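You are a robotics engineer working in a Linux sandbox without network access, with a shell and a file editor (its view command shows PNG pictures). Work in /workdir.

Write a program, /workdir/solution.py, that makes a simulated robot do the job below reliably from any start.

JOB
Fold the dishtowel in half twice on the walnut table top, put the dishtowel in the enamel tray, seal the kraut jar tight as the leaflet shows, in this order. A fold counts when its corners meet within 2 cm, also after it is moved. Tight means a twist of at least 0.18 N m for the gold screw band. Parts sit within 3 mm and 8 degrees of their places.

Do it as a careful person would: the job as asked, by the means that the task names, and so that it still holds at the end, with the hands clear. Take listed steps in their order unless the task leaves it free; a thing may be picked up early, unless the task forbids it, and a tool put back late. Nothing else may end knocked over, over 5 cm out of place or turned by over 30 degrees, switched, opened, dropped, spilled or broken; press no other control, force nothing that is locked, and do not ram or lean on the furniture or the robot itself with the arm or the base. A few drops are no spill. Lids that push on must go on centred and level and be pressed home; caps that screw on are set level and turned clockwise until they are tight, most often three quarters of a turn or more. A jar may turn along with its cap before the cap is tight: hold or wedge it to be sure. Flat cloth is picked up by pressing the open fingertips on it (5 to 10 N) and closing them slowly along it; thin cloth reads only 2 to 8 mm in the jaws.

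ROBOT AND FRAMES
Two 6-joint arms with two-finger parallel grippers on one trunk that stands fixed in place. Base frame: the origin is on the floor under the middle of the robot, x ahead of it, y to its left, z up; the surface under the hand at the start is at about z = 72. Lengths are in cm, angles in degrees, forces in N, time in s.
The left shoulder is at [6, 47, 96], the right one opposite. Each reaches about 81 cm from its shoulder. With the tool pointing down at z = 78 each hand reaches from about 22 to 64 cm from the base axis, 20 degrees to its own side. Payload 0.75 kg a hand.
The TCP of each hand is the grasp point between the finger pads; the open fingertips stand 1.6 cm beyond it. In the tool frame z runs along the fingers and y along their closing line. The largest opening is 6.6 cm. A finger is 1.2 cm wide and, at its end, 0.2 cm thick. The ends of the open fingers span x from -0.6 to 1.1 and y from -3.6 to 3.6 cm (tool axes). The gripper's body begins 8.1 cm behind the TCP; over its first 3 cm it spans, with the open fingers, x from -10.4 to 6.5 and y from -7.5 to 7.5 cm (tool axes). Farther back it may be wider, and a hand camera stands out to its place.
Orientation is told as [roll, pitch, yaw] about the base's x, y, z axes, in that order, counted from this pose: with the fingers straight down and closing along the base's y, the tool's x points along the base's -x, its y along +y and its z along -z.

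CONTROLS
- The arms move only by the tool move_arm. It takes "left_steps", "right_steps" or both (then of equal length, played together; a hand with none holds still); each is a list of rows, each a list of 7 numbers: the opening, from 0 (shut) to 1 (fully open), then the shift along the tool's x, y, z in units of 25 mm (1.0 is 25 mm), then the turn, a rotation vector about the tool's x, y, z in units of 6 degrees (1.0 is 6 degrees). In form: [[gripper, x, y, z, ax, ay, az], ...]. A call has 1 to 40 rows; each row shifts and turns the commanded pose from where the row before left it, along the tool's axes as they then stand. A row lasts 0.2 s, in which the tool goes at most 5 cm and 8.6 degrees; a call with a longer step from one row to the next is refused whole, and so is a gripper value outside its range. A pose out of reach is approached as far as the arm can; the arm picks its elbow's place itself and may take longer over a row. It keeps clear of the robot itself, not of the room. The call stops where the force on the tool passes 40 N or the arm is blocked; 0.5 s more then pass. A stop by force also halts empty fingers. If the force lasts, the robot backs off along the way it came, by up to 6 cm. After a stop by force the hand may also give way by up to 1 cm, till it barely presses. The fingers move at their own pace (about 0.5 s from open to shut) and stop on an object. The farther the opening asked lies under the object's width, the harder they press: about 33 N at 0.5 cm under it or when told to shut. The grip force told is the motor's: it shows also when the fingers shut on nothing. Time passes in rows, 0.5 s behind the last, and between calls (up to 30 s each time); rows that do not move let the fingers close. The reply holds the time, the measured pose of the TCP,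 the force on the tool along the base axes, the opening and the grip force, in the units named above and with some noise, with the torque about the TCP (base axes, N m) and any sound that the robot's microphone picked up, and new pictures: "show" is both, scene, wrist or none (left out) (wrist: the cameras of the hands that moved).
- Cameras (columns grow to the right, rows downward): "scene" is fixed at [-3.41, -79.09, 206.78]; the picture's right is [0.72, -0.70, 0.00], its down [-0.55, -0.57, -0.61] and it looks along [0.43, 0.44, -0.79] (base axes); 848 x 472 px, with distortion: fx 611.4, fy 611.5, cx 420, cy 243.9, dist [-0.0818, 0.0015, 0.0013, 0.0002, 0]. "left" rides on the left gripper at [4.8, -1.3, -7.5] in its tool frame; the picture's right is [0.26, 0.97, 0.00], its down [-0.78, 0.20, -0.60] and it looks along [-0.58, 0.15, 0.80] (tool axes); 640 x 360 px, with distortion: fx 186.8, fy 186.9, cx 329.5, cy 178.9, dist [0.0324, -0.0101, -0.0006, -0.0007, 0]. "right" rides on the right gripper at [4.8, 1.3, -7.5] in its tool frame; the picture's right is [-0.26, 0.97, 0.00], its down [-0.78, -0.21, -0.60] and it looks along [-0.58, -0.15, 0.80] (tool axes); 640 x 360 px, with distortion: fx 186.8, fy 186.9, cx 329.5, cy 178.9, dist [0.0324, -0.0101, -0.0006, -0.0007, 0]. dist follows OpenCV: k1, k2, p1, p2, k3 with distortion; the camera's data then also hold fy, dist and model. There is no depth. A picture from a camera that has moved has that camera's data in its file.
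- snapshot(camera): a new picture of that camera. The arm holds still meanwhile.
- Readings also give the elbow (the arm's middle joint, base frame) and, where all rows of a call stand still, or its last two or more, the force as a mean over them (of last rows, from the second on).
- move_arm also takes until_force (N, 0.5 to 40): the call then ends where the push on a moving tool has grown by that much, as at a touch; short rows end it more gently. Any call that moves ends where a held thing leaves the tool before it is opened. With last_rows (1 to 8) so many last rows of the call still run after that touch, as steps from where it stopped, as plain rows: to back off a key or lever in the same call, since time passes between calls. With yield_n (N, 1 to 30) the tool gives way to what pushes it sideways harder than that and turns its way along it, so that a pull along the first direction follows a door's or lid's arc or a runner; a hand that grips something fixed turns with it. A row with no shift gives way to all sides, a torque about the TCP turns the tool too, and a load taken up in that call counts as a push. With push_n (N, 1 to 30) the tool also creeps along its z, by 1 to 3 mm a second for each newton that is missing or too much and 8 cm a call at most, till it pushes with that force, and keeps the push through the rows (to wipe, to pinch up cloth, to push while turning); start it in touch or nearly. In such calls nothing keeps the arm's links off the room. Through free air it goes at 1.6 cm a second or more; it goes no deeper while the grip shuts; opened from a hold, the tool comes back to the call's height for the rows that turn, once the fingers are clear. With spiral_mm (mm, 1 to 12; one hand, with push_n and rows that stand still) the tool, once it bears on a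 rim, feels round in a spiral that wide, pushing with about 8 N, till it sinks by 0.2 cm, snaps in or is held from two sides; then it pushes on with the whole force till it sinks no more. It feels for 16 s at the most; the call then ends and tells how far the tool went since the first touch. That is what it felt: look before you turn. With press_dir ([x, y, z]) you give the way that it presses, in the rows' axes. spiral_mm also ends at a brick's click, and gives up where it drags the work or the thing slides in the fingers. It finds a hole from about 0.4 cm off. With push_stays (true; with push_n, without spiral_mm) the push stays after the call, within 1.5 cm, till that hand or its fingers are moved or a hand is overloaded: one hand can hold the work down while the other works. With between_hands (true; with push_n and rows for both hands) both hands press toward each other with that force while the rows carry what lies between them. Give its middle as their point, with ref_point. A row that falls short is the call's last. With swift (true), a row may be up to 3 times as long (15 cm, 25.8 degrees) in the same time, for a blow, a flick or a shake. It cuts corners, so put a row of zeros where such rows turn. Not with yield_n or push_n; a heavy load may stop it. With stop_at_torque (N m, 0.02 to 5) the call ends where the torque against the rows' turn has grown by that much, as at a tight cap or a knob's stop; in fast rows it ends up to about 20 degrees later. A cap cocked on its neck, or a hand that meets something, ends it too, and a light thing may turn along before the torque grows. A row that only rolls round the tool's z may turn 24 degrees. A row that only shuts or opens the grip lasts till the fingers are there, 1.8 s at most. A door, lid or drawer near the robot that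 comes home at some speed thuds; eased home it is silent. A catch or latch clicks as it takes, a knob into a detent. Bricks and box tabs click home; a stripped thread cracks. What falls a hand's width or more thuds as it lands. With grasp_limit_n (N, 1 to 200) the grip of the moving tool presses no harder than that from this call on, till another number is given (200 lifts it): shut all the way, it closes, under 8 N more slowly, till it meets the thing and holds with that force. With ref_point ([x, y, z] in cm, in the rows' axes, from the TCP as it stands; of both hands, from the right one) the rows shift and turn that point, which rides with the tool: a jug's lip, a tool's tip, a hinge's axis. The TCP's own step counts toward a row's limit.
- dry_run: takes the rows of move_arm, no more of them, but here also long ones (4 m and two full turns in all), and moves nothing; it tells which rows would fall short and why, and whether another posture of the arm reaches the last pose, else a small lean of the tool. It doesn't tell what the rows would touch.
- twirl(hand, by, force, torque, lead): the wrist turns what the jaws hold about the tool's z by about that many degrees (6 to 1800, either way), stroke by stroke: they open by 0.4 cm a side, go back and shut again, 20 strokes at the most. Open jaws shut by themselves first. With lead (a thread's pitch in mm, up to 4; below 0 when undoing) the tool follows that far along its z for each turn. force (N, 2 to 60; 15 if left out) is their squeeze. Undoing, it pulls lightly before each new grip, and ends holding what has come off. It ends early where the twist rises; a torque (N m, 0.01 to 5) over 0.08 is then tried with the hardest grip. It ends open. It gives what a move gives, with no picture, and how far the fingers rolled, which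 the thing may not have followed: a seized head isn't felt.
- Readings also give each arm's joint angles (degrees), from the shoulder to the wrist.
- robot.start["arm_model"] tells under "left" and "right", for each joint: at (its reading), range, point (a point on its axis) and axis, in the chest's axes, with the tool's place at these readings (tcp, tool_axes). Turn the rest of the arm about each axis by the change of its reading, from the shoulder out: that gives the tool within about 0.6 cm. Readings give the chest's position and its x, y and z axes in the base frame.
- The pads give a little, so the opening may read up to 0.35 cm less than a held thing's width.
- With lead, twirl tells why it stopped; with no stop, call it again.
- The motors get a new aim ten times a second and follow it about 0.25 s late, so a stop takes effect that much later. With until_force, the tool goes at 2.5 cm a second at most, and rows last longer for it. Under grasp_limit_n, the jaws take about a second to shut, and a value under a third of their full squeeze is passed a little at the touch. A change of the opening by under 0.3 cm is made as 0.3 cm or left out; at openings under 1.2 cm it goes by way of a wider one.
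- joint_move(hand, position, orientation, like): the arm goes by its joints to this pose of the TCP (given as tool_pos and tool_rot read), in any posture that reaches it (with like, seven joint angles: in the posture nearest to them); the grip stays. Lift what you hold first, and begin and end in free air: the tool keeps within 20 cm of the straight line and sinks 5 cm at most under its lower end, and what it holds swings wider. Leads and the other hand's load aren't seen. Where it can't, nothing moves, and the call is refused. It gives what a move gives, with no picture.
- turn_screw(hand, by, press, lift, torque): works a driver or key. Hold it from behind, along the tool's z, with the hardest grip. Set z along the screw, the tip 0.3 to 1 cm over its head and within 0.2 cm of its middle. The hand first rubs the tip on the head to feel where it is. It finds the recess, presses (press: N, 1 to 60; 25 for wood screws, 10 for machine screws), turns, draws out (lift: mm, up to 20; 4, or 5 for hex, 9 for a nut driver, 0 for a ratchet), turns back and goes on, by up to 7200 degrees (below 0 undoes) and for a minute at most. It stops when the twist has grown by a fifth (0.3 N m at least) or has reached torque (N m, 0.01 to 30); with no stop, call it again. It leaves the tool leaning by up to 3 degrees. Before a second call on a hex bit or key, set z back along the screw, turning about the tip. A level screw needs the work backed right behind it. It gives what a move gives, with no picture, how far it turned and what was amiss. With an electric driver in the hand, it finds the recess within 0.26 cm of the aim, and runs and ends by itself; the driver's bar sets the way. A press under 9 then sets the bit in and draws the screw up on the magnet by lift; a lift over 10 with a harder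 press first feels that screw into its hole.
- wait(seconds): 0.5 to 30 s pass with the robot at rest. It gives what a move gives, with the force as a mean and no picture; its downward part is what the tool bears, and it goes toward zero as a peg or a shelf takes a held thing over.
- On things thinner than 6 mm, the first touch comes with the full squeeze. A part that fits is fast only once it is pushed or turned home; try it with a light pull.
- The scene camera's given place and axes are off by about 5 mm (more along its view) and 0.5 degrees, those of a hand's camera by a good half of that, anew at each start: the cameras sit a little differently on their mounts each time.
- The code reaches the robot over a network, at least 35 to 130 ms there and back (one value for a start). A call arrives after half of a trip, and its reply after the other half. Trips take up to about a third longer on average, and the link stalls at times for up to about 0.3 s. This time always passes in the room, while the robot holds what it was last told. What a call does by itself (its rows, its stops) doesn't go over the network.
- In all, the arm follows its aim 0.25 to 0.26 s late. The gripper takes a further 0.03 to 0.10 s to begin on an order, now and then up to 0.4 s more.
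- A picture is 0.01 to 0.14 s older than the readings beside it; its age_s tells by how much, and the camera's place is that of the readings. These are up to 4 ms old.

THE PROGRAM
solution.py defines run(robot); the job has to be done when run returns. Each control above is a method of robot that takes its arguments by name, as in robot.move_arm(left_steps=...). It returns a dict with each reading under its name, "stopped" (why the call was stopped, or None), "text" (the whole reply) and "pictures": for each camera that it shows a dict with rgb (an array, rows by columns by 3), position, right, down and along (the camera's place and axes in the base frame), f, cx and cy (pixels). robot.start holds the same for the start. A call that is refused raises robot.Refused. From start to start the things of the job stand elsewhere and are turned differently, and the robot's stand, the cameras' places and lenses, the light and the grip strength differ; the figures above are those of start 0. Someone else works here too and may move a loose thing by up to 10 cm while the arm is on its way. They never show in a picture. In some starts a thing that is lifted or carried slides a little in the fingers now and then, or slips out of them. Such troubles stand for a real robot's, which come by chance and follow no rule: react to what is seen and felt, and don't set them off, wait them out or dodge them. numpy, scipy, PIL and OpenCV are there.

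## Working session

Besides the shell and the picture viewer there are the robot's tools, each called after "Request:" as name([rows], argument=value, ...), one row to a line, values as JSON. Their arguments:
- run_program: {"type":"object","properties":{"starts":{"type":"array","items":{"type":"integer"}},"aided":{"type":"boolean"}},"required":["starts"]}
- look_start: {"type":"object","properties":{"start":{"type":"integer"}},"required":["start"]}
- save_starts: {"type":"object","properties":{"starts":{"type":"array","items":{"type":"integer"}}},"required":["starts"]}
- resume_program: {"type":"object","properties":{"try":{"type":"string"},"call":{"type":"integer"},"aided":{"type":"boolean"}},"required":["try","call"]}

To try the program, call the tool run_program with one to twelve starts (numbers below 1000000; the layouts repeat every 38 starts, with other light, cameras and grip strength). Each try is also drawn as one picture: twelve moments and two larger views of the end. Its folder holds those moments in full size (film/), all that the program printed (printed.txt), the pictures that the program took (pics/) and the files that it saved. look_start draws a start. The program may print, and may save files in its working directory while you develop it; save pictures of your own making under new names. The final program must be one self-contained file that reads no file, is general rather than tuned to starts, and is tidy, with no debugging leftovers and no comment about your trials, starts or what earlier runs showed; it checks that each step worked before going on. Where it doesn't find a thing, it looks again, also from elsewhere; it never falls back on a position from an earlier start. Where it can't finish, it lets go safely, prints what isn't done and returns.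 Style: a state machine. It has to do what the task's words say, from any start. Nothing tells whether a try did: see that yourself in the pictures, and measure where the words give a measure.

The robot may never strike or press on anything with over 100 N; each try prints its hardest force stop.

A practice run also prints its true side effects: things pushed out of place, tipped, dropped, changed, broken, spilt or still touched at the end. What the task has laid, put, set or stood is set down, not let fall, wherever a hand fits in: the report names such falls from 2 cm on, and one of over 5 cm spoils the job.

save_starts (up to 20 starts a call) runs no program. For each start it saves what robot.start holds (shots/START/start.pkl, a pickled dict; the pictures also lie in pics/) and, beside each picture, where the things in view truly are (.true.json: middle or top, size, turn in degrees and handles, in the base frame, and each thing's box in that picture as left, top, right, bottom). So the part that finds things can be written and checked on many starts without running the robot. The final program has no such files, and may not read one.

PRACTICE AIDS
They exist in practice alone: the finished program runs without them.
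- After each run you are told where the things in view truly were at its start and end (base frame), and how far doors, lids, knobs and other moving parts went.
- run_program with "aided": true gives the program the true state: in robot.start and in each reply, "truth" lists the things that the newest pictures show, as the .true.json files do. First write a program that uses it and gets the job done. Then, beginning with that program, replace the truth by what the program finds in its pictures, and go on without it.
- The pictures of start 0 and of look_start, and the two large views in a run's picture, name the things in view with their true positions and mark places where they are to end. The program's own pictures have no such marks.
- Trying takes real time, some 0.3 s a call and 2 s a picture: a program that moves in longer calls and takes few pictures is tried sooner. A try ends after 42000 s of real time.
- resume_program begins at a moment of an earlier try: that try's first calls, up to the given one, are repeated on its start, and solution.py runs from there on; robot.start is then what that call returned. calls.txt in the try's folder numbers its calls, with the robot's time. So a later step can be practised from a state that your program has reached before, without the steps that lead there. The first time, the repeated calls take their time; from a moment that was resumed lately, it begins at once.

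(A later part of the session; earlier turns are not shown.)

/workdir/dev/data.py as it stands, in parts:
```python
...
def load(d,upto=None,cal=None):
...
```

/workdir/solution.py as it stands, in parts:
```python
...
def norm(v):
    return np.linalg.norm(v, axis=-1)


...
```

View /workdir/v/a.png

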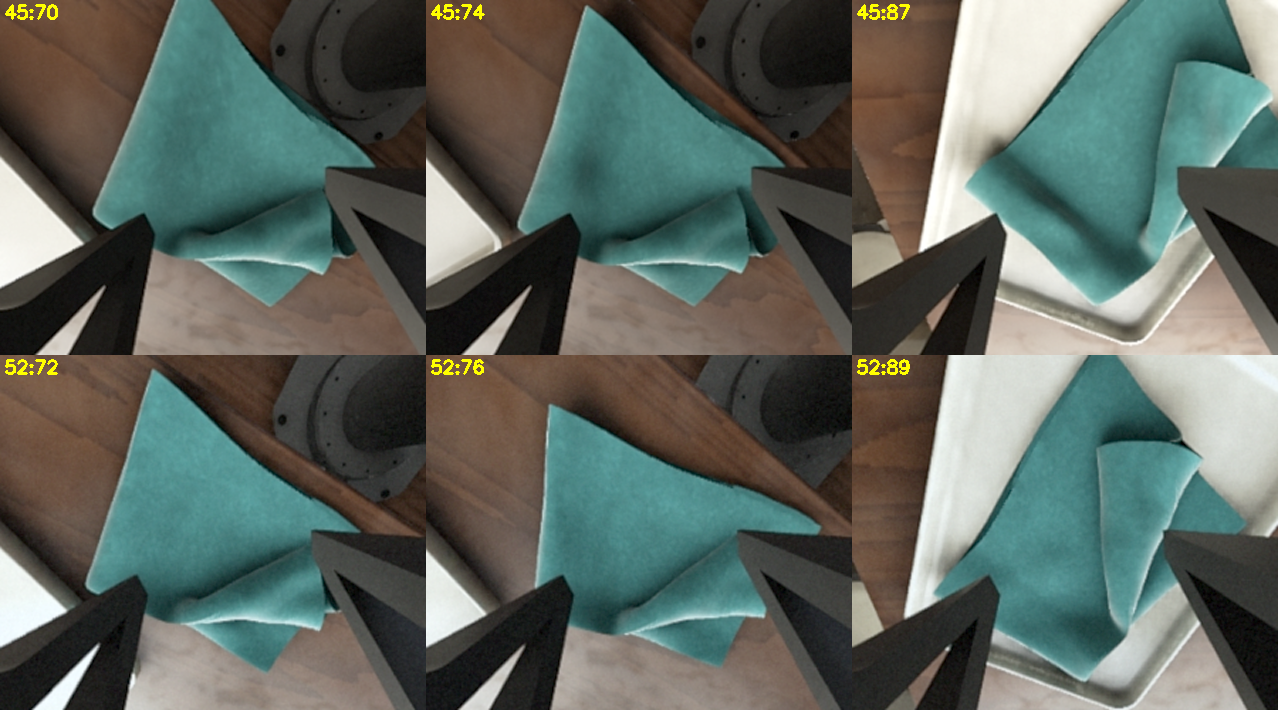

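```bash
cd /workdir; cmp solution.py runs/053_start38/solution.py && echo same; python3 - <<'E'
import json,numpy as np,cv2
def at(f,u,v,z):
    c=json.load(open(f)); x,y=cv2.undistortPoints(np.array([[[u,v]]],float),np.array([[c['f'],0,c['cx']],[0,c['fy'],c['cy']],[0,0,1]]),np.array(c['dist'],float))[0,0]
    r=np.array(c['along'])+x*np.array(c['right'])+y*np.array(c['down']); p=np.array(c['position']); return p+r*(z-p[2])/r[2]
k=300/426
for s,n,a,b in((45,70,(324,273),(271,305)),(52,72,(320,629-355),(268,672-355))):
    f=f'runs/053_start{s}/pics/{n:03d}_right.json'; print(s,np.linalg.norm(at(f,170+a[0]*k,a[1]*k,73.5)-at(f,170+b[0]*k,b[1]*k,72.3)).round(1))
ims=[]
import glob
for s in (38,40,41,42,43,46,47,48,53):
    im=cv2.imread(f'runs/053_start{s}/film.png')[-380:-20,640:]; im=cv2.resize(im,(426,240),interpolation=cv2.INTER_AREA); cv2.putText(im,str(s),(4,18),0,.6,(0,255,255),2); ims.append(im)
cv2.imwrite('v/a.png',np.vstack([np.hstack(ims[i:i+3]) for i in(0,3,6)]))
E
```

```text
same
45 6.3
52 7.1
```

View /workdir/v/a.png

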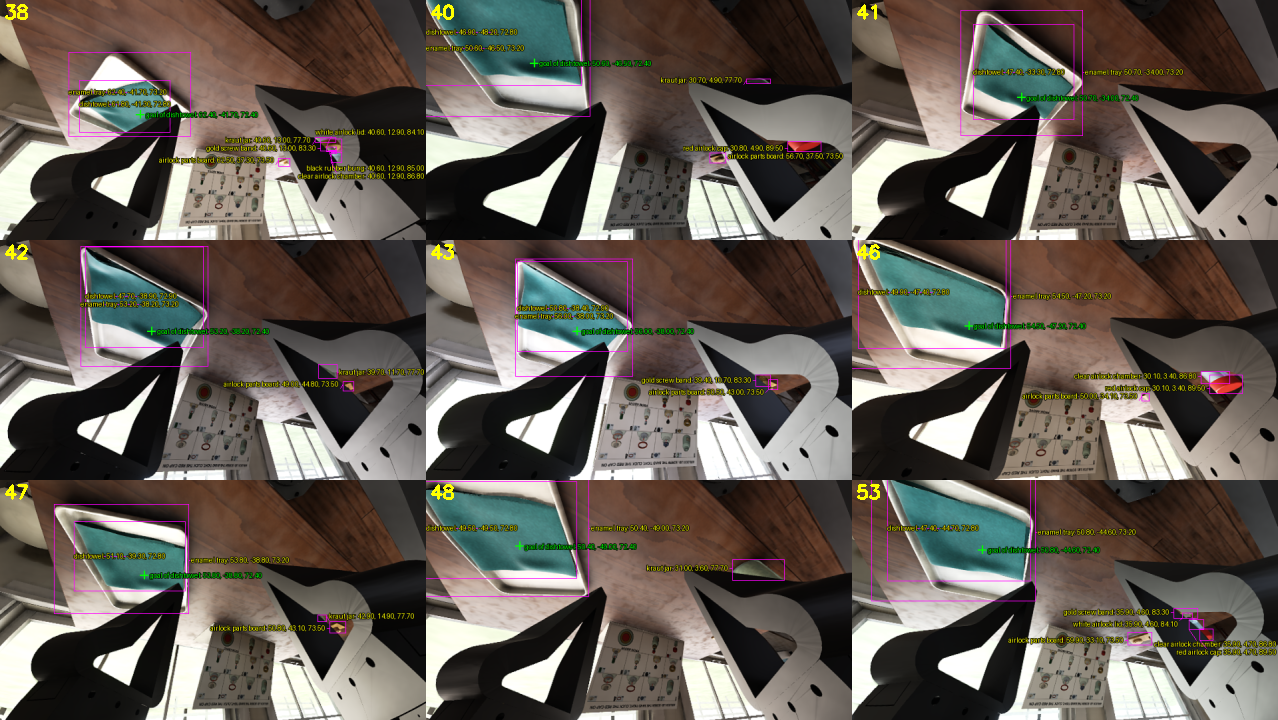

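```bash
cd /workdir; cmp solution.py dev/sol_053.py && echo "unchanged since run 053"; grep -n -i "#DEV\|truth\|pickle\.\|open(\|TAP\|earlier run\|trial" solution.py | head; grep -n "^import\|^from\|print(" solution.py; python3 -c "import solution; print(callable(solution.run))"
```

```text
unchanged since run 053
5:import collections
6:import contextlib
7:import functools
8:import itertools
10:import cv2
11:import numpy as np
12:from scipy import ndimage, optimize, sparse
2308:                print(f"{state.__name__}: {trouble}")
2313:        print("Not done: " + "; ".join(self.undone) if self.undone else "The job is done.")
True
```

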